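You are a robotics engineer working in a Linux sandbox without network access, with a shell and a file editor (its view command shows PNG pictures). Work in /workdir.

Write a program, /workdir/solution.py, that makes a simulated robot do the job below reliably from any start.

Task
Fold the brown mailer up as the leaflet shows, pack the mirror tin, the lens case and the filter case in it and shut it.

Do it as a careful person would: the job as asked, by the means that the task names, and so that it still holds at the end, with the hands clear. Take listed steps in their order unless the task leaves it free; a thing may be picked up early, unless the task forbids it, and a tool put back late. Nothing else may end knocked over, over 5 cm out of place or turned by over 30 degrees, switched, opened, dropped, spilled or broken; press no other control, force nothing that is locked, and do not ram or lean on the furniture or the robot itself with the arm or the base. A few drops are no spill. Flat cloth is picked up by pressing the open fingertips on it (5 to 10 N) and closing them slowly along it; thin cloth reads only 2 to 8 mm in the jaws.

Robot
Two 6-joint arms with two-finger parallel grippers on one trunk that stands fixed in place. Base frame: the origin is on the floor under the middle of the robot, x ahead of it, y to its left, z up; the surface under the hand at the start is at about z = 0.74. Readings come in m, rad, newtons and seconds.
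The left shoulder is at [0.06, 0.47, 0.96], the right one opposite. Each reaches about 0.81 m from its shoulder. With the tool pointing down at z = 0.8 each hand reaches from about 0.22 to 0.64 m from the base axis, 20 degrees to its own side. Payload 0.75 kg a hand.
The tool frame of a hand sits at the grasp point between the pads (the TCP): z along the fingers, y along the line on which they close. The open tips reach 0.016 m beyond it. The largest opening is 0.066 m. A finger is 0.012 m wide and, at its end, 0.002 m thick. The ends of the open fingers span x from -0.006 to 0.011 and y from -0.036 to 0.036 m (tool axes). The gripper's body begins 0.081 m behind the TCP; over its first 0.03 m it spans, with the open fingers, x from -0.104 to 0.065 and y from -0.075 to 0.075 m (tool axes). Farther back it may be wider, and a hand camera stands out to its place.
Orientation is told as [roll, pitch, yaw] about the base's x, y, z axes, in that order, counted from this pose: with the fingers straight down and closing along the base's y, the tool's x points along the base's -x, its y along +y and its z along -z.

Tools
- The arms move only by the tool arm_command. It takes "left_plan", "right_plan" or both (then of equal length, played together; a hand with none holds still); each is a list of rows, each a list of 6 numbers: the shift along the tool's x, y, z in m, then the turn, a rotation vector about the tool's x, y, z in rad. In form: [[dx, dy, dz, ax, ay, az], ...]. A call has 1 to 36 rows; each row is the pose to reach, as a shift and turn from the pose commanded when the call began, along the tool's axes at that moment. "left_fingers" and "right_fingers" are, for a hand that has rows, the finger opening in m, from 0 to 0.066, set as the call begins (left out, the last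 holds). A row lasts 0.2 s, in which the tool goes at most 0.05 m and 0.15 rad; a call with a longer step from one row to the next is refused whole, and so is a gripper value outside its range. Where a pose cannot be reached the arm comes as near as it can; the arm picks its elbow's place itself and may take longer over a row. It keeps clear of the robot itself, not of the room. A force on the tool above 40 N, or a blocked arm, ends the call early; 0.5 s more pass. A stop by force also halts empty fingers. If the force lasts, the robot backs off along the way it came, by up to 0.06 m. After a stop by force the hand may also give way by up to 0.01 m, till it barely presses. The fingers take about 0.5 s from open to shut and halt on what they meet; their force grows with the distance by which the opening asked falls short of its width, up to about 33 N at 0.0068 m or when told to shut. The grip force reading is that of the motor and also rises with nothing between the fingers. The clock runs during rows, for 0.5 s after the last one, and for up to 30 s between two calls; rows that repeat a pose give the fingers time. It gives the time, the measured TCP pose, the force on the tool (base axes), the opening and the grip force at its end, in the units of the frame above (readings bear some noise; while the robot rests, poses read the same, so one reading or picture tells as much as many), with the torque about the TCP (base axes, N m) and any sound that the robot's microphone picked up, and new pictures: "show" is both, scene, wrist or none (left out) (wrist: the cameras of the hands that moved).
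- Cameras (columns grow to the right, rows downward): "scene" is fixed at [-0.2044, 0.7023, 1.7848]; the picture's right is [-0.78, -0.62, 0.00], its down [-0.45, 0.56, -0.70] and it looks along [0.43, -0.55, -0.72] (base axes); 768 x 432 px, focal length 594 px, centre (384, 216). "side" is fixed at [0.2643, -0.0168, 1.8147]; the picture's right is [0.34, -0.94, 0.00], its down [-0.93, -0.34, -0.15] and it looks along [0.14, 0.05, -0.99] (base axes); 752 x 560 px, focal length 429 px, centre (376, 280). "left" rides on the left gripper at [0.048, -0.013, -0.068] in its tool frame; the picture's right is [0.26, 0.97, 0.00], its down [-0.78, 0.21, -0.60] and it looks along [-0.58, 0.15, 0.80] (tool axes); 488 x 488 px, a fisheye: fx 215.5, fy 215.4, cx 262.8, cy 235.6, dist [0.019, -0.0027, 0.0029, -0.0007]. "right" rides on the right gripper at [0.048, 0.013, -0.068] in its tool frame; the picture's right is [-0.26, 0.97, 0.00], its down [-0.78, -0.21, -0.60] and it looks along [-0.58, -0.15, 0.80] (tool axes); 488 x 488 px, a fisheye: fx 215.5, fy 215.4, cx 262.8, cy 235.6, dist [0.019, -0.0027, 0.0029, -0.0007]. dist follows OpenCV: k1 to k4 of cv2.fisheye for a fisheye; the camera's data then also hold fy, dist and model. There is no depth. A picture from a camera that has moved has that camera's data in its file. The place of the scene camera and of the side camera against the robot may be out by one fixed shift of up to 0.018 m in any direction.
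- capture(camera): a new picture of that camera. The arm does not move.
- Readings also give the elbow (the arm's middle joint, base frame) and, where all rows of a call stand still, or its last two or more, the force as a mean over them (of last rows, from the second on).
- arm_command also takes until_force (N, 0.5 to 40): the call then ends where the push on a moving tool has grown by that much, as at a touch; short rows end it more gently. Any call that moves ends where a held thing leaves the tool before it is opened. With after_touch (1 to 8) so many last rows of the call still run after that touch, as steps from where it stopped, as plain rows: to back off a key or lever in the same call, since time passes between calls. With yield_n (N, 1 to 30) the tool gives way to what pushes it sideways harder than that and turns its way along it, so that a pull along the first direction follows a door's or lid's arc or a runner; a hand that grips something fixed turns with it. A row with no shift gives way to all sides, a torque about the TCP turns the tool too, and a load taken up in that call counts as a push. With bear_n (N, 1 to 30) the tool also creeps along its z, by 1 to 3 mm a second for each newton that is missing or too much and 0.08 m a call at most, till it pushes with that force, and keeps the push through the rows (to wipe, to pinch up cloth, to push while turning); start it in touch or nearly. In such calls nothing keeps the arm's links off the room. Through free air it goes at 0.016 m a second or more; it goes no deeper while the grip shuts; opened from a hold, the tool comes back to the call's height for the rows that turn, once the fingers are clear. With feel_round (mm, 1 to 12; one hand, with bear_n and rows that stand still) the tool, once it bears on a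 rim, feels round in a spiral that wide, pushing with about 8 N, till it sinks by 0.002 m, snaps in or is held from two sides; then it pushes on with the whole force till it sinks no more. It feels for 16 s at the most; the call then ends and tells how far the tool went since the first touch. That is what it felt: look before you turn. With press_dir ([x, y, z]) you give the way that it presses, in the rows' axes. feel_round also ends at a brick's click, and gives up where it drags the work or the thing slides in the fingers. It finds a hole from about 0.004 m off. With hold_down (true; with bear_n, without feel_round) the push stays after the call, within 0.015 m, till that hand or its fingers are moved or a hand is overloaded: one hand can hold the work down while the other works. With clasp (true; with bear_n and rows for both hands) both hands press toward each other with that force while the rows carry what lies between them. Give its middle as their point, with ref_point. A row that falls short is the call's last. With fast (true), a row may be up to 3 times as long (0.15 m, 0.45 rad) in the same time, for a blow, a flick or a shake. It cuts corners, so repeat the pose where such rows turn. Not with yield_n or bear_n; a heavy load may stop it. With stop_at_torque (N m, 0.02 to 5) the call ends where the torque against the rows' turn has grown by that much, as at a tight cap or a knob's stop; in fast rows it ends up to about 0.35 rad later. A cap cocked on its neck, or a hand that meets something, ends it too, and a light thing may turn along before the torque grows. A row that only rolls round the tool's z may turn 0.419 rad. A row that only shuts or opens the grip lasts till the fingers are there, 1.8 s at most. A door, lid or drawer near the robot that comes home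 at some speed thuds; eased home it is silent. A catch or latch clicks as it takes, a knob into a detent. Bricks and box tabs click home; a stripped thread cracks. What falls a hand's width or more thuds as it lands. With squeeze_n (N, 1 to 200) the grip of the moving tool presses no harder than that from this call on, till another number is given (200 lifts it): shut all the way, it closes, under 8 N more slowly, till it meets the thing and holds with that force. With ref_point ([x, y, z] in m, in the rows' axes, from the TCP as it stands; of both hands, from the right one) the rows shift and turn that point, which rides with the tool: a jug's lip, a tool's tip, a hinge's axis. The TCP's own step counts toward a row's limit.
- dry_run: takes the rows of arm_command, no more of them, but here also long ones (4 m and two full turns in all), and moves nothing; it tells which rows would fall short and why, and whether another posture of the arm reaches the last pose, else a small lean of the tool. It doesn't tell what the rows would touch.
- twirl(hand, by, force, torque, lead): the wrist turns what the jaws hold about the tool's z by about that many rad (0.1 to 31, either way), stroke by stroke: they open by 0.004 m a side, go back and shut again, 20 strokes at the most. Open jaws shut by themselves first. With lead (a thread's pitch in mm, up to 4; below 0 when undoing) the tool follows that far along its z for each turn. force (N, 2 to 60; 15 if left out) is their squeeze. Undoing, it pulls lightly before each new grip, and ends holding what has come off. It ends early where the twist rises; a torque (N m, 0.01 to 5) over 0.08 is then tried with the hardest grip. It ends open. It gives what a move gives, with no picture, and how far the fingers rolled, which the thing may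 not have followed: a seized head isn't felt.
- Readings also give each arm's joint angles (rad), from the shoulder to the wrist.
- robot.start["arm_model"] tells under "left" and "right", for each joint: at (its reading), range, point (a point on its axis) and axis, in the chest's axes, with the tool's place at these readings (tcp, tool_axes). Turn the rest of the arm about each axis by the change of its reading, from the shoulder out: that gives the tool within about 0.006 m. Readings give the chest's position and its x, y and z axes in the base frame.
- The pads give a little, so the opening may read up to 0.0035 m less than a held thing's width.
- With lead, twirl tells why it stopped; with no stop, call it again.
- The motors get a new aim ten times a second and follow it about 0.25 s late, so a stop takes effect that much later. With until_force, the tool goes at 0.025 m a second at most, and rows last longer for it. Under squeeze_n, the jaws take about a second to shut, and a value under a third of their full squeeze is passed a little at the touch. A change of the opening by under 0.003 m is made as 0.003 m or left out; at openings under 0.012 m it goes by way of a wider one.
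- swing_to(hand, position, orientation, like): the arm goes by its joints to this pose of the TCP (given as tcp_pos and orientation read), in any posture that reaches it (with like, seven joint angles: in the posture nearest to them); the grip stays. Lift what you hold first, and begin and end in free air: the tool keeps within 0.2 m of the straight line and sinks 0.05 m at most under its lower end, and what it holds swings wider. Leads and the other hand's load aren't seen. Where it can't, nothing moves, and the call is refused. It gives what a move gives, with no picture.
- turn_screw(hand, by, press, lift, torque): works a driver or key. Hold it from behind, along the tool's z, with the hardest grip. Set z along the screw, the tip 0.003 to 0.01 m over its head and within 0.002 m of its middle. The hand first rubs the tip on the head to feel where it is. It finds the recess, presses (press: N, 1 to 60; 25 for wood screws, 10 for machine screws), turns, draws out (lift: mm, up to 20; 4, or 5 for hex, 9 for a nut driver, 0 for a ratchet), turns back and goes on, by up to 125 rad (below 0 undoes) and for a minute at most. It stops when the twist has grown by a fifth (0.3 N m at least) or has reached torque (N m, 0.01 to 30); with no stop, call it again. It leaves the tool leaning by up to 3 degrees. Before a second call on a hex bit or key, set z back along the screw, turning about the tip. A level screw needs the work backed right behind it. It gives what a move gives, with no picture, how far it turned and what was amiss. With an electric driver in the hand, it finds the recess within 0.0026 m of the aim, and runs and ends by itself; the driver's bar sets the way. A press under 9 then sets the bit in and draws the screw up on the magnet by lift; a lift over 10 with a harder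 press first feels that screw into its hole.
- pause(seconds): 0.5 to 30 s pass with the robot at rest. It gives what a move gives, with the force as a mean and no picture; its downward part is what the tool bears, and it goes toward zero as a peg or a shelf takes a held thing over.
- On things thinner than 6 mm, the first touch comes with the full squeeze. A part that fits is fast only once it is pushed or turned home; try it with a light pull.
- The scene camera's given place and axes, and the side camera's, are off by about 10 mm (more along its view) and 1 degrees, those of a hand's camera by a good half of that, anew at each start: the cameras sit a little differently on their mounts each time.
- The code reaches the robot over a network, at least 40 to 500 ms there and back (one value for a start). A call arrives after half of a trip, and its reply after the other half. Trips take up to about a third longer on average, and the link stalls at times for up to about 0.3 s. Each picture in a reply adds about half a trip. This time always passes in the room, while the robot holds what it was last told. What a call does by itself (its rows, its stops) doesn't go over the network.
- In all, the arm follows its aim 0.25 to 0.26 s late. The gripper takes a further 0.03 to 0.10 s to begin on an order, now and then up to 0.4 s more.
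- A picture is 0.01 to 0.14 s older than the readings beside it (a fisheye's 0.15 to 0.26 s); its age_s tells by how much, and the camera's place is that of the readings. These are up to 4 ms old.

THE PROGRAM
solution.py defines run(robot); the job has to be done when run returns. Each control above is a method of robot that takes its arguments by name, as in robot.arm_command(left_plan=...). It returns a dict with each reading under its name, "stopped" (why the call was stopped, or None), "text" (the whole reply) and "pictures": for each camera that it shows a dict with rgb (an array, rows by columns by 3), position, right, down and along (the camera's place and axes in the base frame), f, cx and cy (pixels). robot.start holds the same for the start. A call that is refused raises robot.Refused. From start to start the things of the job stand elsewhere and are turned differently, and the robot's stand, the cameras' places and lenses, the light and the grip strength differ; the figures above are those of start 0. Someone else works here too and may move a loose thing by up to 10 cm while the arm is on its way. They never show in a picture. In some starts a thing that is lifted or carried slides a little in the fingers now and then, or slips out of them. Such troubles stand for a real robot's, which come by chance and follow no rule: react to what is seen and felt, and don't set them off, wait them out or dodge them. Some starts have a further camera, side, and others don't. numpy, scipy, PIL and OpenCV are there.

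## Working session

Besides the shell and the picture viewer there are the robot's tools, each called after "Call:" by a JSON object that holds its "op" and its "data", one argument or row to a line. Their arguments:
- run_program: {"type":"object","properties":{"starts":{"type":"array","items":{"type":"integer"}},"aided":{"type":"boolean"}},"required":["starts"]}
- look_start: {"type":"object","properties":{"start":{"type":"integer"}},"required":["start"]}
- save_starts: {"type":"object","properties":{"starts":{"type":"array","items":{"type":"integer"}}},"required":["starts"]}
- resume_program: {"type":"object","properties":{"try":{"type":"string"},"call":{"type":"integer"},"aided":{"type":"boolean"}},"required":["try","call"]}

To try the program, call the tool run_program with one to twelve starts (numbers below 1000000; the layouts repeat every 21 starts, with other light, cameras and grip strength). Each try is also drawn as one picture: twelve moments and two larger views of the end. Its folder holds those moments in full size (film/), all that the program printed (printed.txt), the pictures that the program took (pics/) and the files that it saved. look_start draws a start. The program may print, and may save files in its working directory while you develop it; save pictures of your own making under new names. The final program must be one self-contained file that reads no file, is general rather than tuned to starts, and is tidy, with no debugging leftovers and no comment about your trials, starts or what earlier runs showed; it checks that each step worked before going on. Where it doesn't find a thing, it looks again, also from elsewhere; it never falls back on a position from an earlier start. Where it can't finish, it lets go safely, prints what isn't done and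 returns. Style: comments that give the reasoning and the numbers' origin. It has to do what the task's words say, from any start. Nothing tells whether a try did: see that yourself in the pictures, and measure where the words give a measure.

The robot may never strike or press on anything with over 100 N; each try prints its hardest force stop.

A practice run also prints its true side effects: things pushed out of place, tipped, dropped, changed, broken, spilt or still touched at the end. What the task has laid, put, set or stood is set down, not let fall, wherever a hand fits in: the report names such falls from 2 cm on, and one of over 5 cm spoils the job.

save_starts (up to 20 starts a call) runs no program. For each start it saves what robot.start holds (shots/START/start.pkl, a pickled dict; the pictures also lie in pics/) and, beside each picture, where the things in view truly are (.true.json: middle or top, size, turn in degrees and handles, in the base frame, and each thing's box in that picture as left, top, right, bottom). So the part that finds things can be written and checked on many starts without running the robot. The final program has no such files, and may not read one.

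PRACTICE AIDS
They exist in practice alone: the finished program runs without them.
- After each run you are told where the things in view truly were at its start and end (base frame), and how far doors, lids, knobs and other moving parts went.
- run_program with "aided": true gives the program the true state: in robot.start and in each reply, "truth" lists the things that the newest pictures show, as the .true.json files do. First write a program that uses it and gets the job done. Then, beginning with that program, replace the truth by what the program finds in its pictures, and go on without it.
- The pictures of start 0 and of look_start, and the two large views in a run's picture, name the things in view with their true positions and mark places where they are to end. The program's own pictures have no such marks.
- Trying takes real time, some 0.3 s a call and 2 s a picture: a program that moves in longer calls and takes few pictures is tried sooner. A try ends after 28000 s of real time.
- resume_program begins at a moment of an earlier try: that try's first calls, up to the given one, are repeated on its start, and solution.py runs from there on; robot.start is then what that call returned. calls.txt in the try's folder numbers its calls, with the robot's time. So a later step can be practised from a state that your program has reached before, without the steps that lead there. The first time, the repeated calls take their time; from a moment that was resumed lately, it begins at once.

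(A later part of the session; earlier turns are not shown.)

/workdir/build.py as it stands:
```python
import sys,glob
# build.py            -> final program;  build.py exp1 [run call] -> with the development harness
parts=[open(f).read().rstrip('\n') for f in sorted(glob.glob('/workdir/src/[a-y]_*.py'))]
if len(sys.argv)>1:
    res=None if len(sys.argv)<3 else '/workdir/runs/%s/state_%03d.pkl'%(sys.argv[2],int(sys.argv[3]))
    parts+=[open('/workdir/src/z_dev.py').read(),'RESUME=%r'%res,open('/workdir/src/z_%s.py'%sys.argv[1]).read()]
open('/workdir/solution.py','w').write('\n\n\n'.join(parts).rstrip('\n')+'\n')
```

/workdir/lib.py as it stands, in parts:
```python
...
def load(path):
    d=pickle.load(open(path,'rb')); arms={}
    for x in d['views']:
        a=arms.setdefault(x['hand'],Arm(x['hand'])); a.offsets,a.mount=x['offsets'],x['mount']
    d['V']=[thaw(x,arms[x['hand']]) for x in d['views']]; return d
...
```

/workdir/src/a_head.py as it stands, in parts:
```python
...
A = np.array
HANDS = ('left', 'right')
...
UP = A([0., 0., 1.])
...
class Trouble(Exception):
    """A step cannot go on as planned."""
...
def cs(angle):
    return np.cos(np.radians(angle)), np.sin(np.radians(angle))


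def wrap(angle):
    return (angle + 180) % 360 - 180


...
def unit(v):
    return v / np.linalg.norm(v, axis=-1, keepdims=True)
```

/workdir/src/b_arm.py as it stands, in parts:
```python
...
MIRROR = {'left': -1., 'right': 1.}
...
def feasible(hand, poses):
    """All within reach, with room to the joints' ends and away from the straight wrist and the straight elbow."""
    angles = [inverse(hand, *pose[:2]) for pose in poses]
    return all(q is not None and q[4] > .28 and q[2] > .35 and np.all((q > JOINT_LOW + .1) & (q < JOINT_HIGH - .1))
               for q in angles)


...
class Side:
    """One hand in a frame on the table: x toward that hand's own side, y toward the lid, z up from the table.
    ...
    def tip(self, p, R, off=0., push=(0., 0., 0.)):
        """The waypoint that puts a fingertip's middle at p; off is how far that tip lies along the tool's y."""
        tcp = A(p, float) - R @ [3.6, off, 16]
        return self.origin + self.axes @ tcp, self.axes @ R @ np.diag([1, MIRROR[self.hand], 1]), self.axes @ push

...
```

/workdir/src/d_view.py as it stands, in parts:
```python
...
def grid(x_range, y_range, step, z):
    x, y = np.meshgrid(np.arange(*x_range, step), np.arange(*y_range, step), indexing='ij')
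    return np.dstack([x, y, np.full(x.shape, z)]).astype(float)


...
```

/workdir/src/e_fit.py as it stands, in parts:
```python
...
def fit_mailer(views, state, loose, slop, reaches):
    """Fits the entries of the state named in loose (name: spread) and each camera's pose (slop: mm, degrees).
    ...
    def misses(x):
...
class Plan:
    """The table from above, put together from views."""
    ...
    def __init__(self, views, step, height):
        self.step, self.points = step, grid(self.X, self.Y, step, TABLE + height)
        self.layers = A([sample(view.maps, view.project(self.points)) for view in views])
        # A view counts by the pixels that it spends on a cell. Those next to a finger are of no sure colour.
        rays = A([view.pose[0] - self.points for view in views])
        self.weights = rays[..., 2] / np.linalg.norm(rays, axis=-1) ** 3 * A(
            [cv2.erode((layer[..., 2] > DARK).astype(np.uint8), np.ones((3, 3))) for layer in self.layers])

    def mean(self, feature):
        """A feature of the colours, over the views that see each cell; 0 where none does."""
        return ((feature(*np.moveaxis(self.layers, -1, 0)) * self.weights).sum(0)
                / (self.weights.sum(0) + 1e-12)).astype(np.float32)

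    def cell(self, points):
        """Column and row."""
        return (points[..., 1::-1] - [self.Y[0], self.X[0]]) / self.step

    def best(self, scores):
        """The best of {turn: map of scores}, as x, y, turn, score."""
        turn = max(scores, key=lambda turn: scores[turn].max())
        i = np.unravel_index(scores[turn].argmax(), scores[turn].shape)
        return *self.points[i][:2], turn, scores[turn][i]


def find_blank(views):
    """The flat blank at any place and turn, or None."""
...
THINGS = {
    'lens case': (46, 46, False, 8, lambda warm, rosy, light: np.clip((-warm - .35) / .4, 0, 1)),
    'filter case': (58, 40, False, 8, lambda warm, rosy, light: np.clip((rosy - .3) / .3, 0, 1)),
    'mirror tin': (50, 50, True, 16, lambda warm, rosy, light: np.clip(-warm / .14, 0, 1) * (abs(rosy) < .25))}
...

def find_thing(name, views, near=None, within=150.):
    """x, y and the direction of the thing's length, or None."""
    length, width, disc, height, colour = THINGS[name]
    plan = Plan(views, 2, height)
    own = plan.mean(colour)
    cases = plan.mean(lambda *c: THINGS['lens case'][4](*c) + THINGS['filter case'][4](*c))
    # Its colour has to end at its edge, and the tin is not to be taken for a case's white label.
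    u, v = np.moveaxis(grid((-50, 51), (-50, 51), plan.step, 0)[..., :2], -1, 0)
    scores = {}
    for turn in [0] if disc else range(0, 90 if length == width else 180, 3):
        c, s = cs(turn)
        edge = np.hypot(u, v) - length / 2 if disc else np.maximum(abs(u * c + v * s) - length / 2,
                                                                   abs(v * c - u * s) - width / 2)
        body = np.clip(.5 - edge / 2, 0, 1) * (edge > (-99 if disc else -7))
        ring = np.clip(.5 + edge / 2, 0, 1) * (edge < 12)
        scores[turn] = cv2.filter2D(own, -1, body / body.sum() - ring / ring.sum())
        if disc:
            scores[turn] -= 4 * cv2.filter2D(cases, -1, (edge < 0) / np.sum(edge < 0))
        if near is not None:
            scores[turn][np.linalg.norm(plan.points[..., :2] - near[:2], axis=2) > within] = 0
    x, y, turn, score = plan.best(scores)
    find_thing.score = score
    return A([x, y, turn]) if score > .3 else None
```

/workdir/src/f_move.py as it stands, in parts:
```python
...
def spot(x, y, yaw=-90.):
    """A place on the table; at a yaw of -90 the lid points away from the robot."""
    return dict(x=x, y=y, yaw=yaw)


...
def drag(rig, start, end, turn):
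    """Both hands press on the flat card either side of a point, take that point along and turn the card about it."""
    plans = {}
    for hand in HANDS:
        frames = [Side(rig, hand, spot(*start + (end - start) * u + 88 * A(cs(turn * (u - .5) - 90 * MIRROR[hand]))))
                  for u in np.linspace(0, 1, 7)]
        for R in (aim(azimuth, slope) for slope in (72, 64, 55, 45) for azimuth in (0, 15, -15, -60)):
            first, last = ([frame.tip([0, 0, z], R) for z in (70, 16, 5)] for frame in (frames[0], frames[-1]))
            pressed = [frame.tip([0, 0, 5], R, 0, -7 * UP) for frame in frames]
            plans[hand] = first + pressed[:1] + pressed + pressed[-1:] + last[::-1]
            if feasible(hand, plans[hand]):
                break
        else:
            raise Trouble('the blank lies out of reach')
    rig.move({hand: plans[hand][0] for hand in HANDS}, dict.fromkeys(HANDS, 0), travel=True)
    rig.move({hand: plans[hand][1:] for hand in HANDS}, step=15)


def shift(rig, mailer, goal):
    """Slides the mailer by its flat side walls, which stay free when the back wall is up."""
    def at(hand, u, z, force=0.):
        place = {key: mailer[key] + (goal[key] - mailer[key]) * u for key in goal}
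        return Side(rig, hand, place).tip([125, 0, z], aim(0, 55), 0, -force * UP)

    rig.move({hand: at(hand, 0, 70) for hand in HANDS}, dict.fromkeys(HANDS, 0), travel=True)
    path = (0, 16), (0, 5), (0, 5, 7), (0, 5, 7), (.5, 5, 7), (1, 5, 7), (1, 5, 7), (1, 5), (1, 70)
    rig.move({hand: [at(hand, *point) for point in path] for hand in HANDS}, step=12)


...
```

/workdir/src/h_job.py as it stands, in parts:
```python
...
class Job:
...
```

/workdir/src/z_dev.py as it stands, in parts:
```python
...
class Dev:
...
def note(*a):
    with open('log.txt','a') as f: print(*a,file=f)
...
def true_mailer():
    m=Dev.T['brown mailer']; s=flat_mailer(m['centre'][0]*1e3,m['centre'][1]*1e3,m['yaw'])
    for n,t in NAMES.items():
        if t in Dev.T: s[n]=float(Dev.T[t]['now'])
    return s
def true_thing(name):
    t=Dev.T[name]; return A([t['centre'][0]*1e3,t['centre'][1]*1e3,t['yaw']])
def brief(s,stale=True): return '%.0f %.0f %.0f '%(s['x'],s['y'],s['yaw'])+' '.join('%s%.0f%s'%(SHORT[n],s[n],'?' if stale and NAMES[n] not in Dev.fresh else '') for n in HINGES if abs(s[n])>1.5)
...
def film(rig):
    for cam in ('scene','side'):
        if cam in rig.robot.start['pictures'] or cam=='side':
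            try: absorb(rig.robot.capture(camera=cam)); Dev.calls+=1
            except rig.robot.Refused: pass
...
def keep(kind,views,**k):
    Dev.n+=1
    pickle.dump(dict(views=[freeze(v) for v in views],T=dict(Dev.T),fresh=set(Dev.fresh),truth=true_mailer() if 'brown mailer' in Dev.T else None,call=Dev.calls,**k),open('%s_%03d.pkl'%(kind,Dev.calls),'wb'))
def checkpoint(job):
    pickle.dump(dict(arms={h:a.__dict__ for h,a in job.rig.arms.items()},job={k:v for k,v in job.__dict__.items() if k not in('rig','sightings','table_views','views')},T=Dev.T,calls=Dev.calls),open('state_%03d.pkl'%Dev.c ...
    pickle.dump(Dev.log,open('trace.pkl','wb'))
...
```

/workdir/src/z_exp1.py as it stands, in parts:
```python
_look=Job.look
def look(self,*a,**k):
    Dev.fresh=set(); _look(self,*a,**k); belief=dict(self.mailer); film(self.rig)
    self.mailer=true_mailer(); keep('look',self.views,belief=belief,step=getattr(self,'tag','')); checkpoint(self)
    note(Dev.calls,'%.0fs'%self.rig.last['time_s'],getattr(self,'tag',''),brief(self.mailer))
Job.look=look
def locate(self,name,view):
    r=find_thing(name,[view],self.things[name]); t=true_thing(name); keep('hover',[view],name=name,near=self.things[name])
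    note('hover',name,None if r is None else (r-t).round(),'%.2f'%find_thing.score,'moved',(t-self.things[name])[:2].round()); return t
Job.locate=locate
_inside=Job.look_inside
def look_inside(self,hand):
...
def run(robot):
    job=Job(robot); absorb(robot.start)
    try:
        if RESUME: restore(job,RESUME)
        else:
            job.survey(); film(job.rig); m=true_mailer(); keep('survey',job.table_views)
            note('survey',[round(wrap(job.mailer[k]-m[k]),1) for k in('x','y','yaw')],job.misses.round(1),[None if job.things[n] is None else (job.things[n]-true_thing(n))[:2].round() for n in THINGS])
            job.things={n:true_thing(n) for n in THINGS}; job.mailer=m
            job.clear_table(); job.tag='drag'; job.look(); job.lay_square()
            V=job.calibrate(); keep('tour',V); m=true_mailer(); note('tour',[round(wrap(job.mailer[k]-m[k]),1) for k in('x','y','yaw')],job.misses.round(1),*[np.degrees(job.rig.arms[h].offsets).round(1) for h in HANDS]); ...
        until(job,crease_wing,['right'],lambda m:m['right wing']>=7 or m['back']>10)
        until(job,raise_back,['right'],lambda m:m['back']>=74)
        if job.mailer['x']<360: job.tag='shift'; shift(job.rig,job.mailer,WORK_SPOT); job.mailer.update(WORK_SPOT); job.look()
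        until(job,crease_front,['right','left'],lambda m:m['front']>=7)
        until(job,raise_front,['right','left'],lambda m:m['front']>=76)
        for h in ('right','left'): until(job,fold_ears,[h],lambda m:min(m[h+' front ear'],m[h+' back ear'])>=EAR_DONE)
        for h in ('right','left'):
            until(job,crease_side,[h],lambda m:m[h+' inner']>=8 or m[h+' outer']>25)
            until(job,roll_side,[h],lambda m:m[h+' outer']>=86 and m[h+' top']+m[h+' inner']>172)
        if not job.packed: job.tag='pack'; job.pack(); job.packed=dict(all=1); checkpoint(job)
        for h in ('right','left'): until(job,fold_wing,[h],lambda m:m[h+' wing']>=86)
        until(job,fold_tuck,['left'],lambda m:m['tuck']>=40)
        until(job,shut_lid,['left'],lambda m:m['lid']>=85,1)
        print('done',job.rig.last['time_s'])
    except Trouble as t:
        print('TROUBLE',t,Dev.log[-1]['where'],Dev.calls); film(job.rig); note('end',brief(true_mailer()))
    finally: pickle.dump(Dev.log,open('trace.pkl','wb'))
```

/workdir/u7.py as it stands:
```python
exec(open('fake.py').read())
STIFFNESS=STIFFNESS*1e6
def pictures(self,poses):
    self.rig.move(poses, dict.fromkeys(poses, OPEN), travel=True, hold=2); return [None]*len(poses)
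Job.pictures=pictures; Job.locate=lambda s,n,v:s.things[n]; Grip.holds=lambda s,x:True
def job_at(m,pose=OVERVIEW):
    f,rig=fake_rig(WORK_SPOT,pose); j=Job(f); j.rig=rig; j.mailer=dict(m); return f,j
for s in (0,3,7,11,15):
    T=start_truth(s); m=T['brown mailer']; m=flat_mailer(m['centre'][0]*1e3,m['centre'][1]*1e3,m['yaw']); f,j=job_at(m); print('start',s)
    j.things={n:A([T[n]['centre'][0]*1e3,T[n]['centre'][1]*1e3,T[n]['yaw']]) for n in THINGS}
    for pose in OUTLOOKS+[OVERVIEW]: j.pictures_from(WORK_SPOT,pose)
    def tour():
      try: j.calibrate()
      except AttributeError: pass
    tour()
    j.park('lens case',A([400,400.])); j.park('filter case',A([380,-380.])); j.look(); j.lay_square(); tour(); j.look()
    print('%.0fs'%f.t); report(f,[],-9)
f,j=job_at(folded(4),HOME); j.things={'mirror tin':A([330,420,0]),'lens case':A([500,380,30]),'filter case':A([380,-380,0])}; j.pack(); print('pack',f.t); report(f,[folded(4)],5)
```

View /workdir/v/out.png

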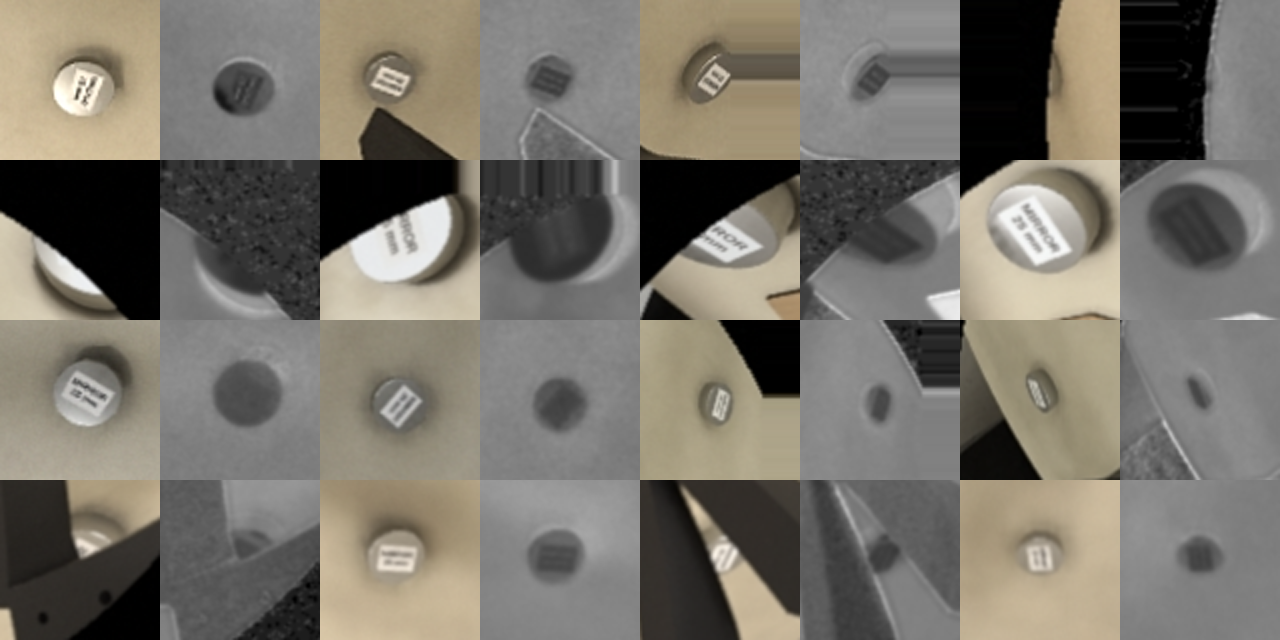

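```bash
cd /workdir; python3 - <<'E'
p='src/e_fit.py'; s=open(p).read()
a=s.index("def find_thing(")
s=s[:a]+'''def find_thing(name, views, near=None, within=150.):
    """x, y and the direction of the thing's length, or None."""
    length, width, disc, height, colour = THINGS[name]
    plan = Plan(views, 2, height)
    own, foreign = plan.mean(colour), 1 - plan.mean(lambda *c: 1 - colour(*c))
    cases = plan.mean(lambda *c: THINGS['lens case'][4](*c) + THINGS['filter case'][4](*c))
    # Its colour has to end at its edge. A case has a white label, and the tin is not to be taken for that.
    u, v = np.moveaxis(grid((-50, 51), (-50, 51), plan.step, 0)[..., :2], -1, 0)
    away = np.linalg.norm(plan.points[..., :2] - near[:2], axis=2) > within if near is not None else (
        (plan.points[..., 0] < 190) | (plan.points[..., 0] > 680) | (plan.points[..., 1] < -520))
    scores = {}
    for turn in [0] if disc else range(0, 90 if length == width else 180, 3):
        c, s = cs(turn)
        edge = np.hypot(u, v) - length / 2 if disc else np.maximum(abs(u * c + v * s) - length / 2,
                                                                   abs(v * c - u * s) - width / 2)
        body = np.clip(.5 - edge / 2, 0, 1) * (edge > (-99 if disc else -7))
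        ring, label = np.clip(.5 + edge / 2, 0, 1) * (edge < 12), 1. * (edge < (0 if disc else -14))
        scores[turn] = (cv2.filter2D(own, -1, body / body.sum()) - cv2.filter2D(foreign, -1, ring / ring.sum())
                        - cv2.filter2D(cases, -1, label / label.sum()) * (4 if disc else .5)) * ~away
    x, y, turn, score = plan.best(scores)
    find_thing.score = score
    return A([x, y, turn]) if score > .25 else None
'''
open(p,'w').write(s)
p='src/f_move.py'; s=open(p).read()
a=s.index("    plans = {}\n    for hand in HANDS:\n        frames"); b=s.index("        else:\n            raise Trouble('the blank lies")
s=s[:a]+'''    plans = {}
    for hand in HANDS:
        turns = turn * np.linspace(-.5, .5, 7)
        path = np.linspace(start, end, 7) + 88 * A(cs(turns - 90 * MIRROR[hand])).T
        frames = [Side(rig, hand, spot(*p, -90 + angle / 2)) for p, angle in zip(path, turns)]
        # The card's friction on the table, about 0.45, would else lift a hand that pulls toward its shoulder.
        pushes = 8 * (.45 * np.c_[unit(np.gradient(path, axis=0)), np.zeros(7)] - UP)
        for R in (aim(azimuth, slope) for slope in (72, 64, 55, 45) for azimuth in (0, 15, -15, -60)):
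            first, last = ([frame.tip([0, 0, z], R) for z in (70, 16, 4)] for frame in (frames[0], frames[-1]))
            pressed = [(*frame.tip([0, 0, 4], R)[:2], push) for frame, push in zip(frames, pushes)]
            plans[hand] = first + [(*first[-1][:2], -8 * UP)] * 2 + pressed + pressed[-1:] + last[::-1]
            if feasible(hand, plans[hand]):
                break
'''+s[b:]
s=s.replace('''        return Side(rig, hand, place).tip([125, 0, z], aim(0, 55), 0, -force * UP)
''','''        way = A([goal['x'] - mailer['x'], goal['y'] - mailer['y'], 0.])
        return (*Side(rig, hand, place).tip([125, 0, z], aim(0, 55))[:2],
                force * (.45 * (u > 0) * way / (np.linalg.norm(way) + 5) - UP))
''').replace("path = (0, 16), (0, 5), (0, 5, 7), (0, 5, 7), (.5, 5, 7), (1, 5, 7), (1, 5, 7), (1, 5), (1, 70)","path = (0, 16), (0, 5), (0, 5, 8), (0, 5, 8), (.1, 5, 8), (1, 5, 8), (1, 5, 8), (1, 5), (1, 70)")
open(p,'w').write(s)
p='src/z_exp1.py'; s=open(p).read()
a=s.index("_look=Job.look"); b=s.index("Job.look=look")
s=s[:a]+'''_look=Job.look
def look(self,*a,**k):
    Dev.fresh=set(); _look(self,*a,**k); belief=dict(self.mailer); film(self.rig); t=true_mailer()
    m=dict(t,**{k:belief[k] for k in('x','y','yaw')})
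    if t['back']<5 and t['right wing']<5: m=find_blank(self.views) or m
    elif getattr(self,'err',None) is not None: m.update({k:t[k]+e for k,e in zip(('x','y','yaw'),self.err)})
    m,_,share=fit_mailer(self.views,m,dict(x=15,y=15,yaw=6,**{n:2 for n in ('back','front','lid','tuck')}),(1.5,.4),(12,8,5,3,3))
    self.mailer=dict(t,**{k:m[k] for k in('x','y','yaw')}); self.err=A([wrap(m[k]-t[k]) for k in('x','y','yaw')])
    keep('look',self.views,belief=belief,fit=self.mailer,step=getattr(self,'tag','')); checkpoint(self)
    note(Dev.calls,'%.0fs'%self.rig.last['time_s'],getattr(self,'tag',''),brief(t,False),'|',self.err.round(1),'%.2f'%share)
'''+s[b:]
s=s.replace("(t-self.things[name])[:2].round()); return t","(t-self.things[name])[:2].round()); return r")
s=s.replace("job.things={n:true_thing(n) for n in THINGS}; job.mailer=m\n","pass\n").replace("[round(wrap(job.mailer[k]-m[k]),1) for k in('x','y','yaw')]","A([wrap(job.mailer[k]-m[k]) for k in('x','y','yaw')]).round(1)").replace("job.misses.round(1)","'%.1f %.1f'%(np.median(job.misses),job.misses.max())")
open(p,'w').write(s)
E
cat > u8.py <<'E'
exec(open('lib.py').read())
for s in (0,3,11,15):
    d=load(glob.glob(f'runs/051_start{s}/survey*.pkl')[0]); V=d['V']; Dev.T=d['T']; t0=time.time()
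    for n in THINGS: r=find_thing(n,V); print(None if r is None else (r-true_thing(n)).round(),'%.2f'%find_thing.score,end=' ')
    print('%.1fs'%(time.time()-t0))
for f in sorted(glob.glob('runs/051*/hover*.pkl')):
    d=load(f); Dev.T=d['T']; r=find_thing(d['name'],d['V'],d['near']); print(d['name'],(r-true_thing(d['name'])).round(),'%.2f'%find_thing.score)
for f in sorted(glob.glob('runs/051_start[03]/look*.pkl'))[::3]:
    d=load(f); t0=time.time(); m=find_blank(d['V']); t=d['truth']; e0=A([wrap(m[k]-t[k]) for k in('x','y','yaw')]); m,_,sh=fit_mailer(d['V'],m,dict(x=15,y=15,yaw=6),(1.5,.4),(12,8,5,3,3)); print(e0.round(),A([wrap(m[k]-t[k]) for k in('x','y','yaw')]).round(1),'%.2f %.1fs'%(sh,time.time()-t0))
E
python3 u8.py;  python3 u7.py | head -12
```

```text
[ 7. -8. 88.] 0.40 [ -5. -10.  -3.] 0.31 [ 4. -9. 90.] 0.65 4.6s
[ -6.   7. 182.] 0.51 [6. 5. 2.] 0.46 [-2.  5. 66.] 0.73 4.2s
[  7.   4. 179.] 0.57 [  6.   6. 178.] 0.42 [ 4.  4. 21.] 0.65 4.3s
[-5.  0. 92.] 0.61 [ -1.   2. 183.] 0.40 [ -4.  -1. -21.] 0.52 4.5s
lens case [  5.   4. 179.] 0.82
filter case [  8.   4. 178.] 0.78
filter case [ -1.   0. 180.] 0.74
filter case [6. 5. 2.] 0.71
[  1. -12.  -3.] [ -0.1 -10.2  -1. ] 0.99 0.4s
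[-1. -8. -1.] [ 0.8 -8.5 -0.9] 1.00 0.4s
[ 3. -7. -1.] [ 0.5 -8.5 -1. ] 0.97 0.4s
[ 3. -7. -2.] [ 1.4 -8.1 -0.5] 0.98 0.4s
[ 1. 10.  3.] [2.8 7.2 1.4] 0.98 0.4s
[ 5.  5. -1.] [1.9 6.6 0.6] 1.00 0.4s
[1. 8. 1.] [2.1 6.8 0.9] 0.98 0.3s
[ 2.  9. -1.] [3.2 6.4 0.6] 0.99 0.3s
start 0
174s
start 3
169s
start 7
154s
start 11
149s
  drag 34 rstand 6 
start 15
167s
pack 101.2
```

```bash
cd /workdir; python3 - <<'E'
p='src/e_fit.py'; s=open(p).read()
s=s.replace("        # A view counts by the pixels that it spends on a cell. Those next to a finger are of no sure colour.","        # The view that spends most pixels on a cell counts by far the most. Those by a finger are of no sure colour.")
s=s.replace("self.weights = rays[..., 2] / np.linalg.norm(rays, axis=-1) ** 3 * A(","self.weights = (1e5 * rays[..., 2] / np.linalg.norm(rays, axis=-1) ** 3) ** 2 * A(")
open(p,'w').write(s)
E
python3 u8.py | head -4; python3 build.py exp1
```

```text
[ 7. -8. 91.] 0.57 [ -5. -10.  -3.] 0.41 [ 4. -9. 90.] 0.73 5.1s
[ -6.   7. 179.] 0.54 [6. 5. 2.] 0.52 [-2.  5. 66.] 0.76 4.6s
[  7.   4. 179.] 0.72 [  6.   6. 178.] 0.58 [ 4.  4. 21.] 0.71 4.3s
[-5.  0. 92.] 0.69 [ -1.   2. 183.] 0.49 [ -4.  -1. -21.] 0.59 4.4s
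```

Call:
{"op": "run_program", "data": {
  "starts": [0,3,11,15],
  "aided": true
}}

```text
start 0: the program ran to its end; ended at 442 s after 181 calls; force stops 0; side effects: optics mailer is still touched; picture: runs/052_start0/film.png
truly, at the start (base frame, m): brown mailer middle [0.479, -0.033, 0.741], turned 115.0 degrees; mirror tin middle [0.416, 0.387, 0.748], turned -90.0 degrees; brown mailer inside top [0.475, -0.035, 0.743], turned 115.0 degrees; lens case middle [0.579, 0.35, 0.748], turned -40.0 degrees; filter case middle [0.321, -0.344, 0.748], turned 132.0 degrees; brown mailer right inner wall middle [0.401, 0.136, 0.741], turned to -0.0 degrees (shut 90.0, open 0.0); brown mailer tuck flap middle [0.265, -0.131, 0.741], turned to -0.0 degrees (shut 90.0, open 0.0); brown mailer lid middle [0.334, -0.1, 0.741], turned to -0.0 degrees (shut 90.0, open 0.0); brown mailer right wall top middle [0.414, 0.108, 0.741], turned to -0.0 degrees (shut 90.0, open 0.0); brown mailer right lid wing middle [0.291, -0.006, 0.741], turned to 0.0 degrees (shut 90.0, open 0.0); brown mailer right outer wall middle [0.428, 0.078, 0.741], turned to -0.0 degrees (shut 90.0, open 0.0); brown mailer back wall middle [0.405, -0.067, 0.741], turned to -0.0 degrees (shut 90.0, open 0.0); brown mailer left lid wing middle [0.376, -0.193, 0.741], turned to 0.0 degrees (shut 90.0, open 0.0); brown mailer right back ear middle [0.36, 0.036, 0.741], turned to 0.0 degrees (shut 90.0, open 0.0); brown mailer right front ear middle [0.504, 0.102, 0.741], turned to -0.0 degrees (shut 90.0, open 0.0); brown mailer left back ear middle [0.454, -0.168, 0.741], turned to 0.0 degrees (shut 90.0, open 0.0)
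truly, at the end (base frame, m): brown mailer middle [0.39, 0.018, 0.741], turned -86.0 degrees; mirror tin middle [0.416, 0.387, 0.748], turned -90.0 degrees; brown mailer inside top [0.394, 0.018, 0.743], turned -86.0 degrees; lens case middle [0.536, 0.358, 0.748], turned -179.0 degrees; filter case middle [0.321, -0.344, 0.748], turned 132.0 degrees; brown mailer front wall middle [0.335, 0.014, 0.77], turned to 82.2 degrees (shut 90.0, open 0.0); brown mailer left front ear middle [0.319, 0.124, 0.768], turned to -18.8 degrees (shut 90.0, open 0.0); brown mailer right front ear middle [0.364, -0.072, 0.772], turned to 96.0 degrees (shut 90.0, open 0.0); brown mailer back wall middle [0.45, 0.023, 0.769], turned to 73.2 degrees (shut 90.0, open 0.0); brown mailer right back ear middle [0.435, -0.066, 0.774], turned to 97.0 degrees (shut 90.0, open 0.0); brown mailer right outer wall middle [0.399, -0.104, 0.741], turned to 0.0 degrees (shut 90.0, open 0.0); brown mailer lid middle [0.468, 0.024, 0.846], turned to 5.8 degrees (shut 90.0, open 0.0); brown mailer left outer wall middle [0.381, 0.14, 0.742], turned to 0.0 degrees (shut 90.0, open 0.0); brown mailer left wall top middle [0.378, 0.172, 0.742], turned to 0.5 degrees (shut 90.0, open 0.0); brown mailer left inner wall middle [0.376, 0.204, 0.742], turned to 0.0 degrees (shut 90.0, open 0.0); brown mailer right lid wing middle [0.469, -0.078, 0.848], turned to 17.5 degrees (shut 90.0, open 0.0)
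truly, parts that move: brown mailer right inner wall turns from 90 (shut) to 0 (open) degrees: -0 at the start, -0 to -0 on the way, 0 at the end; brown mailer tuck flap turns from 90 (shut) to 0 (open) degrees: -0 at the start, -0 to 1.4 on the way, 1.1 at the end; brown mailer lid turns from 90 (shut) to 0 (open) degrees: -0 at the start, -0 to 23.4 on the way, 5.8 at the end; brown mailer right wall top turns from 90 (shut) to 0 (open) degrees: -0 at the start, -0 to 0.3 on the way, 0.2 at the end; brown mailer right lid wing turns from 90 (shut) to 0 (open) degrees: 0 at the start, 0 to 44.5 on the way, 17.5 at the end; brown mailer right outer wall turns from 90 (shut) to 0 (open) degrees: -0 at the start, -0.1 to 0.3 on the way, 0 at the end; brown mailer back wall turns from 90 (shut) to 0 (open) degrees: -0 at the start, -0.1 to 94.2 on the way, 73.2 at the end; brown mailer left lid wing turns from 90 (shut) to 0 (open) degrees: 0 at the start, 0 to 0.6 on the way, 0.5 at the end
TROUBLE a move ended early (a row fell short) swing_flap:962 179

start 3: the program ran to its end; ended at 89 s after 34 calls; force stops 0; side effects: none; picture: runs/052_start3/film.png
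truly, at the start (base frame, m): brown mailer middle [0.482, 0.209, 0.741], turned 110.0 degrees; mirror tin middle [0.28, 0.343, 0.748], turned -66.0 degrees; brown mailer inside top [0.478, 0.208, 0.743], turned 110.0 degrees; lens case middle [0.316, 0.469, 0.748], turned -122.0 degrees; filter case middle [0.332, -0.181, 0.748], turned 97.0 degrees; brown mailer tuck flap middle [0.261, 0.13, 0.741], turned to -0.0 degrees (shut 90.0, open 0.0); brown mailer left lid wing middle [0.366, 0.058, 0.741], turned to 0.0 degrees (shut 90.0, open 0.0); brown mailer lid middle [0.332, 0.155, 0.741], turned to -0.0 degrees (shut 90.0, open 0.0); brown mailer left back ear middle [0.446, 0.076, 0.741], turned to 0.0 degrees (shut 90.0, open 0.0); brown mailer back wall middle [0.406, 0.182, 0.741], turned to -0.0 degrees (shut 90.0, open 0.0); brown mailer right lid wing middle [0.297, 0.252, 0.741], turned to 0.0 degrees (shut 90.0, open 0.0); brown mailer left outer wall middle [0.523, 0.094, 0.741], turned to -0.0 degrees (shut 90.0, open 0.0); brown mailer right back ear middle [0.369, 0.288, 0.741], turned to 0.0 degrees (shut 90.0, open 0.0); brown mailer left wall top middle [0.534, 0.063, 0.741], turned to -0.0 degrees (shut 90.0, open 0.0); brown mailer left inner wall middle [0.545, 0.034, 0.741], turned to -0.0 degrees (shut 90.0, open 0.0); brown mailer right inner wall middle [0.419, 0.384, 0.741], turned to -0.0 degrees (shut 90.0, open 0.0)
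truly, at the end (base frame, m): brown mailer middle [0.482, 0.209, 0.741], turned 110.0 degrees; mirror tin middle [0.28, 0.343, 0.748], turned -66.0 degrees; brown mailer inside top [0.478, 0.208, 0.743], turned 110.0 degrees; lens case middle [0.316, 0.469, 0.748], turned -122.0 degrees; filter case middle [0.376, -0.387, 0.748], turned 178.0 degrees; brown mailer back wall middle [0.406, 0.182, 0.741], turned to -0.0 degrees (shut 90.0, open 0.0); brown mailer right back ear middle [0.369, 0.288, 0.741], turned to 0.0 degrees (shut 90.0, open 0.0); brown mailer right outer wall middle [0.44, 0.324, 0.741], turned to -0.0 degrees (shut 90.0, open 0.0); brown mailer lid middle [0.332, 0.155, 0.741], turned to -0.0 degrees (shut 90.0, open 0.0); brown mailer right lid wing middle [0.297, 0.252, 0.741], turned to 0.0 degrees (shut 90.0, open 0.0); brown mailer right wall top middle [0.429, 0.355, 0.741], turned to -0.0 degrees (shut 90.0, open 0.0); brown mailer front wall middle [0.557, 0.236, 0.741], turned to 0.0 degrees (shut 90.0, open 0.0); brown mailer right front ear middle [0.518, 0.342, 0.741], turned to -0.0 degrees (shut 90.0, open 0.0); brown mailer left back ear middle [0.446, 0.076, 0.741], turned to 0.0 degrees (shut 90.0, open 0.0); brown mailer right inner wall middle [0.419, 0.384, 0.741], turned to -0.0 degrees (shut 90.0, open 0.0); brown mailer left outer wall middle [0.523, 0.094, 0.741], turned to -0.0 degrees (shut 90.0, open 0.0)
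truly, parts that move: brown mailer tuck flap turns from 90 (shut) to 0 (open) degrees: -0 at the start, -0 to -0 on the way, -0 at the end; brown mailer left lid wing turns from 90 (shut) to 0 (open) degrees: 0 at the start, 0 to 0 on the way, 0 at the end; brown mailer lid turns from 90 (shut) to 0 (open) degrees: -0 at the start, -0 to -0 on the way, -0 at the end; brown mailer left back ear turns from 90 (shut) to 0 (open) degrees: 0 at the start, 0 to 0 on the way, 0 at the end; brown mailer back wall turns from 90 (shut) to 0 (open) degrees: -0 at the start, -0 to -0 on the way, -0 at the end; brown mailer right lid wing turns from 90 (shut) to 0 (open) degrees: 0 at the start, 0 to 0 on the way, 0 at the end; brown mailer left outer wall turns from 90 (shut) to 0 (open) degrees: -0 at the start, -0 to -0 on the way, -0 at the end; brown mailer right back ear turns from 90 (shut) to 0 (open) degrees: 0 at the start, 0 to 0 on the way, 0 at the end
TROUBLE the blank lies out of reach look:1244 32

start 11: the program ran to its end; ended at 365 s after 155 calls; force stops 0; side effects: optics mailer is still touched; picture: runs/052_start11/film.png
truly, at the start (base frame, m): brown mailer middle [0.241, 0.065, 0.741], turned -104.0 degrees; mirror tin middle [0.336, 0.46, 0.748], turned -21.0 degrees; brown mailer inside top [0.245, 0.064, 0.743], turned -104.0 degrees; lens case middle [0.431, 0.274, 0.748], turned -173.0 degrees; filter case middle [0.382, -0.246, 0.748], turned -178.0 degrees; brown mailer back wall middle [0.319, 0.045, 0.741], turned to -0.0 degrees (shut 90.0, open 0.0); brown mailer right back ear middle [0.29, -0.063, 0.741], turned to 0.0 degrees (shut 90.0, open 0.0); brown mailer right outer wall middle [0.211, -0.054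, 0.741], turned to -0.0 degrees (shut 90.0, open 0.0); brown mailer lid middle [0.396, 0.026, 0.741], turned to -0.0 degrees (shut 90.0, open 0.0); brown mailer right lid wing middle [0.37, -0.074, 0.741], turned to 0.0 degrees (shut 90.0, open 0.0); brown mailer right wall top middle [0.203, -0.085, 0.741], turned to -0.0 degrees (shut 90.0, open 0.0); brown mailer front wall middle [0.163, 0.085, 0.741], turned to 0.0 degrees (shut 90.0, open 0.0); brown mailer left inner wall middle [0.287, 0.246, 0.741], turned to -0.0 degrees (shut 90.0, open 0.0); brown mailer right front ear middle [0.137, -0.024, 0.741], turned to -0.0 degrees (shut 90.0, open 0.0); brown mailer left back ear middle [0.345, 0.155, 0.741], turned to 0.0 degrees (shut 90.0, open 0.0); brown mailer right inner wall middle [0.195, -0.116, 0.741], turned to 0.0 degrees (shut 90.0, open 0.0)
truly, at the end (base frame, m): brown mailer middle [0.397, 0.005, 0.741], turned -81.0 degrees; mirror tin middle [0.336, 0.46, 0.748], turned -21.0 degrees; brown mailer inside top [0.401, 0.006, 0.743], turned -81.0 degrees; lens case middle [0.393, 0.342, 0.748], turned 1.0 degrees; filter case middle [0.37, -0.383, 0.748], turned 2.0 degrees; brown mailer front wall middle [0.341, -0.004, 0.77], turned to 78.2 degrees (shut 90.0, open 0.0); brown mailer right front ear middle [0.377, -0.087, 0.773], turned to 96.5 degrees (shut 90.0, open 0.0); brown mailer back wall middle [0.455, 0.015, 0.77], turned to 75.2 degrees (shut 90.0, open 0.0); brown mailer left front ear middle [0.319, 0.106, 0.768], turned to -10.0 degrees (shut 90.0, open 0.0); brown mailer right back ear middle [0.448, -0.075, 0.774], turned to 96.4 degrees (shut 90.0, open 0.0); brown mailer right outer wall middle [0.418, -0.115, 0.741],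 turned to 0.0 degrees (shut 90.0, open 0.0); brown mailer lid middle [0.472, 0.018, 0.847], turned to 3.6 degrees (shut 90.0, open 0.0); brown mailer right wall top middle [0.423, -0.147, 0.742], turned to 0.4 degrees (shut 90.0, open 0.0); brown mailer left wall top middle [0.372, 0.158, 0.742], turned to 0.7 degrees (shut 90.0, open 0.0); brown mailer left outer wall middle [0.377, 0.126, 0.742], turned to 0.1 degrees (shut 90.0, open 0.0); brown mailer left inner wall middle [0.367, 0.189, 0.742], turned to -0.5 degrees (shut 90.0, open 0.0)
truly, parts that move: brown mailer back wall turns from 90 (shut) to 0 (open) degrees: -0 at the start, -0.2 to 91.7 on the way, 75.2 at the end; brown mailer right back ear turns from 90 (shut) to 0 (open) degrees: 0 at the start, -24.8 to 172 on the way, 96.4 at the end; brown mailer right outer wall turns from 90 (shut) to 0 (open) degrees: -0 at the start, -0 to 0.7 on the way, 0 at the end; brown mailer lid turns from 90 (shut) to 0 (open) degrees: -0 at the start, -0 to 19.5 on the way, 3.6 at the end; brown mailer right lid wing turns from 90 (shut) to 0 (open) degrees: 0 at the start, 0 to 37.1 on the way, 16.6 at the end; brown mailer right wall top turns from 90 (shut) to 0 (open) degrees: -0 at the start, -0.1 to 0.5 on the way, 0.4 at the end; brown mailer front wall turns from 90 (shut) to 0 (open) degrees: 0 at the start, 0 to 146.7 on the way, 78.2 at the end; brown mailer left inner wall turns from 90 (shut) to 0 (open) degrees: -0 at the start, -0.5 to 0.4 on the way, -0.5 at the end
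TROUBLE a move ended early (a row fell short) swing_flap:962 153

start 15: the program ran to its end; ended at 248 s after 98 calls; force stops 0; side effects: optics mailer is still touched; picture: runs/052_start15/film.png
truly, at the start (base frame, m): brown mailer middle [0.404, 0.127, 0.741], turned 158.0 degrees; mirror tin middle [0.568, 0.445, 0.748], turned 21.0 degrees; brown mailer inside top [0.402, 0.123, 0.743], turned 158.0 degrees; lens case middle [0.353, 0.51, 0.748], turned -56.0 degrees; filter case middle [0.455, -0.242, 0.748], turned -30.0 degrees; brown mailer right lid wing middle [0.248, 0.018, 0.741], turned to 0.0 degrees (shut 90.0, open 0.0); brown mailer lid middle [0.344, -0.021, 0.741], turned to -0.0 degrees (shut 90.0, open 0.0); brown mailer right back ear middle [0.27, 0.096, 0.741], turned to 0.0 degrees (shut 90.0, open 0.0); brown mailer back wall middle [0.374, 0.052, 0.741], turned to -0.0 degrees (shut 90.0, open 0.0); brown mailer tuck flap middle [0.316, -0.09, 0.741], turned to -0.0 degrees (shut 90.0, open 0.0); brown mailer right outer wall middle [0.29, 0.173, 0.741], turned to -0.0 degrees (shut 90.0, open 0.0); brown mailer left lid wing middle [0.439, -0.06, 0.741], turned to 0.0 degrees (shut 90.0, open 0.0); brown mailer right wall top middle [0.26, 0.185, 0.741], turned to -0.0 degrees (shut 90.0, open 0.0); brown mailer left back ear middle [0.478, 0.012, 0.741], turned to 0.0 degrees (shut 90.0, open 0.0); brown mailer right inner wall middle [0.231, 0.197, 0.741], turned to -0.0 degrees (shut 90.0, open 0.0); brown mailer right front ear middle [0.33, 0.243, 0.741], turned to -0.0 degrees (shut 90.0, open 0.0)
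truly, at the end (base frame, m): brown mailer middle [0.322, 0.005, 0.741], turned -92.0 degrees; mirror tin middle [0.568, 0.445, 0.748], turned 21.0 degrees; brown mailer inside top [0.326, 0.005, 0.743], turned -92.0 degrees; lens case middle [0.353, 0.51, 0.748], turned -56.0 degrees; filter case middle [0.385, -0.381, 0.748], turned -180.0 degrees; brown mailer front wall middle [0.241, 0.009, 0.742], turned to 0.2 degrees (shut 90.0, open 0.0); brown mailer back wall middle [0.402, 0.002, 0.741], turned to 0.0 degrees (shut 90.0, open 0.0); brown mailer left outer wall middle [0.327, 0.128, 0.742], turned to 0.0 degrees (shut 90.0, open 0.0); brown mailer left front ear middle [0.247, 0.121, 0.742], turned to 0.5 degrees (shut 90.0, open 0.0); brown mailer left back ear middle [0.405, 0.114, 0.742], turned to 0.5 degrees (shut 90.0, open 0.0); brown mailer right outer wall middle [0.316, -0.117, 0.742], turned to 0.0 degrees (shut 90.0, open 0.0); brown mailer right front ear middle [0.238, -0.103, 0.742], turned to 0.4 degrees (shut 90.0, open 0.0); brown mailer left wall top middle [0.328, 0.16, 0.742], turned to -0.0 degrees (shut 90.0, open 0.0); brown mailer right inner wall middle [0.314, -0.181, 0.742], turned to -0.0 degrees (shut 90.0, open 0.0); brown mailer right wall top middle [0.315, -0.149, 0.742], turned to -0.0 degrees (shut 90.0, open 0.0); brown mailer right back ear middle [0.396, -0.11, 0.742], turned to 1.1 degrees (shut 90.0, open 0.0)
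truly, parts that move: brown mailer right lid wing turns from 90 (shut) to 0 (open) degrees: 0 at the start, 0 to 41.6 on the way, 18.5 at the end; brown mailer lid turns from 90 (shut) to 0 (open) degrees: -0 at the start, -0 to 0.1 on the way, 0 at the end; brown mailer right back ear turns from 90 (shut) to 0 (open) degrees: 0 at the start, 0 to 1.2 on the way, 1.1 at the end; brown mailer back wall turns from 90 (shut) to 0 (open) degrees: -0 at the start, -0.1 to -0 on the way, 0 at the end; brown mailer tuck flap turns from 90 (shut) to 0 (open) degrees: -0 at the start, -0 to 0.8 on the way, 0.8 at the end; brown mailer right outer wall turns from 90 (shut) to 0 (open) degrees: -0 at the start, -0 to 0.2 on the way, 0 at the end; brown mailer left lid wing turns from 90 (shut) to 0 (open) degrees: 0 at the start, 0 to 0.5 on the way, 0.5 at the end; brown mailer right wall top turns from 90 (shut) to 0 (open) degrees: -0 at the start, -0 to -0 on the way, -0 at the end
TROUBLE a move ended early (a row fell short) press:817 96
```

```bash
cd /workdir; for s in 0 11 15; do echo == $s; cut -c1-130 runs/052_start$s/log.txt; done; tail -4 runs/052_start0/calls.txt | cut -c1-600; tail -4 runs/052_start15/calls.txt | cut -c1-500
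```

```text
== 0
survey [-0.  -8.9 -0.8] 2.0 2.7 [array([ 7., -8.]), array([ -5., -10.]), array([ 4., -9.])]
hover lens case [  7. -10.  88.] 0.54 moved [-7.  8.]
32 85s drag 479 -33 115  | [  0.7 -10.4  -0.9] 0.99
37 96s drag 387 24 116  | [ 2.4 -8.8 -0.2] 0.97
42 107s drag 380 44 147  | [ 1.4 -7.8 -0.7] 1.00
47 118s drag 376 53 180  | [ 1.4 -8.5 -0.4] 0.97
52 130s drag 365 49 -157  | [ 1.  -7.9 -1. ] 0.96
57 140s drag 337 39 -158  | [ 1.4 -7.7 -0.2] 0.97
62 150s drag 335 35 -137  | [ 2.  -7.4 -0.6] 0.99
67 160s drag 327 21 -105  | [ 1.3 -8.  -0.9] 0.99
72 171s drag 317 9 -92  | [ 1.7 -6.8 -0.8] 0.99
tour [ 0.7 -6.6 -0.7] 1.8 2.8 [-0.6  0.4 -1.   4.3 -0.4  2. ] [ 1.4  0.6 -0.2 -7.5  1.6 -3.7]
89 220s drag 317 9 -92  | [ 1.1 -7.  -0.8] 1.00
99 245s crease_wing right 314 12 -92 rw20 | [ 1.2 -7.7 -0.3] 1.00
118 308s raise_back right 312 15 -92 b85 l9 rw21 | [ 0.8 -7.  -0.1] 0.98
123 318s shift 386 9 -90 b85 l9 rw21 | [-0.1 -8.8 -0.5] 0.98
133 337s crease_front right 388 10 -90 f12 b79 l8 rw21 | [-0.1 -8.7 -0.9] 0.99
153 390s raise_front right 394 15 -86 f84 b78 l8 lfe-19 rfe-19 rw21 | [ 0.3 -8.6 -0.1] 0.96
175 433s fold_ears right 390 18 -86 f82 b73 l6 lfe-19 rfe96 rbe97 rw18 | [ 0.3 -8.8 -0.2] 0.95
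end 390 18 -86 f82 b73 l6 lfe-19 rfe96 rbe97 rw18
== 11
survey [ 5.8  3.5 -0.5] 1.0 1.6 [array([7., 4.]), array([4., 6.]), array([4., 4.])]
hover lens case [  5.   4. 179.] 0.84 moved [-7. -4.]
hover filter case [  6.   4. 178.] 0.78 moved [-4. -6.]
41 102s drag 241 65 -104  | [ 5.7  4.4 -0.5] 0.98
46 113s drag 308 -8 -91  | [ 4.9  3.3 -0.1] 1.01
tour [ 5.6  3.1 -0. ] 0.9 1.7 [ 1.   0.5 -0.3 -4.2 -1.3  0.6] [-1.  -0.3 -0.   3.6 -1.4 -0.2]
63 158s drag 308 -8 -91  | [ 5.2  3.1 -0.1] 1.00
73 182s crease_wing right 305 -7 -90 rw15 | [ 6.   3.9 -0.6] 0.99
92 242s raise_back right 306 -1 -88 b88 l6 lbe-11 rbe-11 rw17 | [ 5.2  2.9 -0.6] 1.00
97 251s shift 380 -2 -89 b88 l6 lbe-11 rbe-11 rw17 | [ 5.   3.6 -0.4] 1.00
107 268s crease_front right 383 -1 -89 f12 b80 l5 lbe-11 rbe-11 rw17 | [ 5.4  3.4 -0.5] 0.99
127 317s raise_front right 402 3 -79 f79 b79 l5 lfe-10 lbe-11 rfe-10 rbe-11 rw17 | [ 4.5  3.3 -0.1] 0.95
149 358s fold_ears right 397 5 -80 f78 b75 l4 lfe-10 lbe-11 rfe96 rbe96 rw17 | [ 5.   3.7 -0.7] 0.98
end 397 5 -81 f78 b75 l4 lfe-10 lbe-11 rfe96 rbe96 rw17
== 15
survey [-2.5 -1.   0.1] 1.3 1.9 [array([-5.,  0.]), array([-3.,  2.]), array([-4., -1.])]
hover filter case [ -3.   0. 180.] 0.73 moved [ 3. -2.]
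32 89s drag 404 127 158  | [-2.9 -1.   0.1] 0.99
37 100s drag 371 40 157  | [-3.6 -1.2  0.3] 1.00
42 111s drag 378 45 -177  | [-4.  -2.2  0.6] 0.99
47 123s drag 374 42 -157  | [-3.8 -2.1  0.1] 0.97
52 133s drag 344 34 -158  | [-2.6 -1.6  0.2] 0.97
57 143s drag 346 31 -139  | [-2.4 -1.  -0.3] 0.98
62 155s drag 339 19 -107  | [-3.  -1.8 -0.2] 0.99
67 165s drag 323 5 -93  | [-3.6 -1.8  0.2] 0.98
tour [-2.9 -0.8  0.4] 1.4 2.3 [-1.4 -0.3  0.3  3.8  1.4 -2. ] [ 0.  -0.4  0.6  0.5  0.1 -1.3]
84 214s drag 323 5 -93  | [-3.8 -0.5  0.3] 0.99
94 239s crease_wing right 321 6 -92 rw18 | [-3.5 -0.3 -0.2] 1.00
end 322 5 -92 rw18
178 439.7 s arm_command
179 441.1 s arm_command
180 441.4 s capture
181 441.8 s capture
95 244.8 s arm_command
96 246.7 s arm_command
97 247.0 s capture
98 247.4 s capture
```

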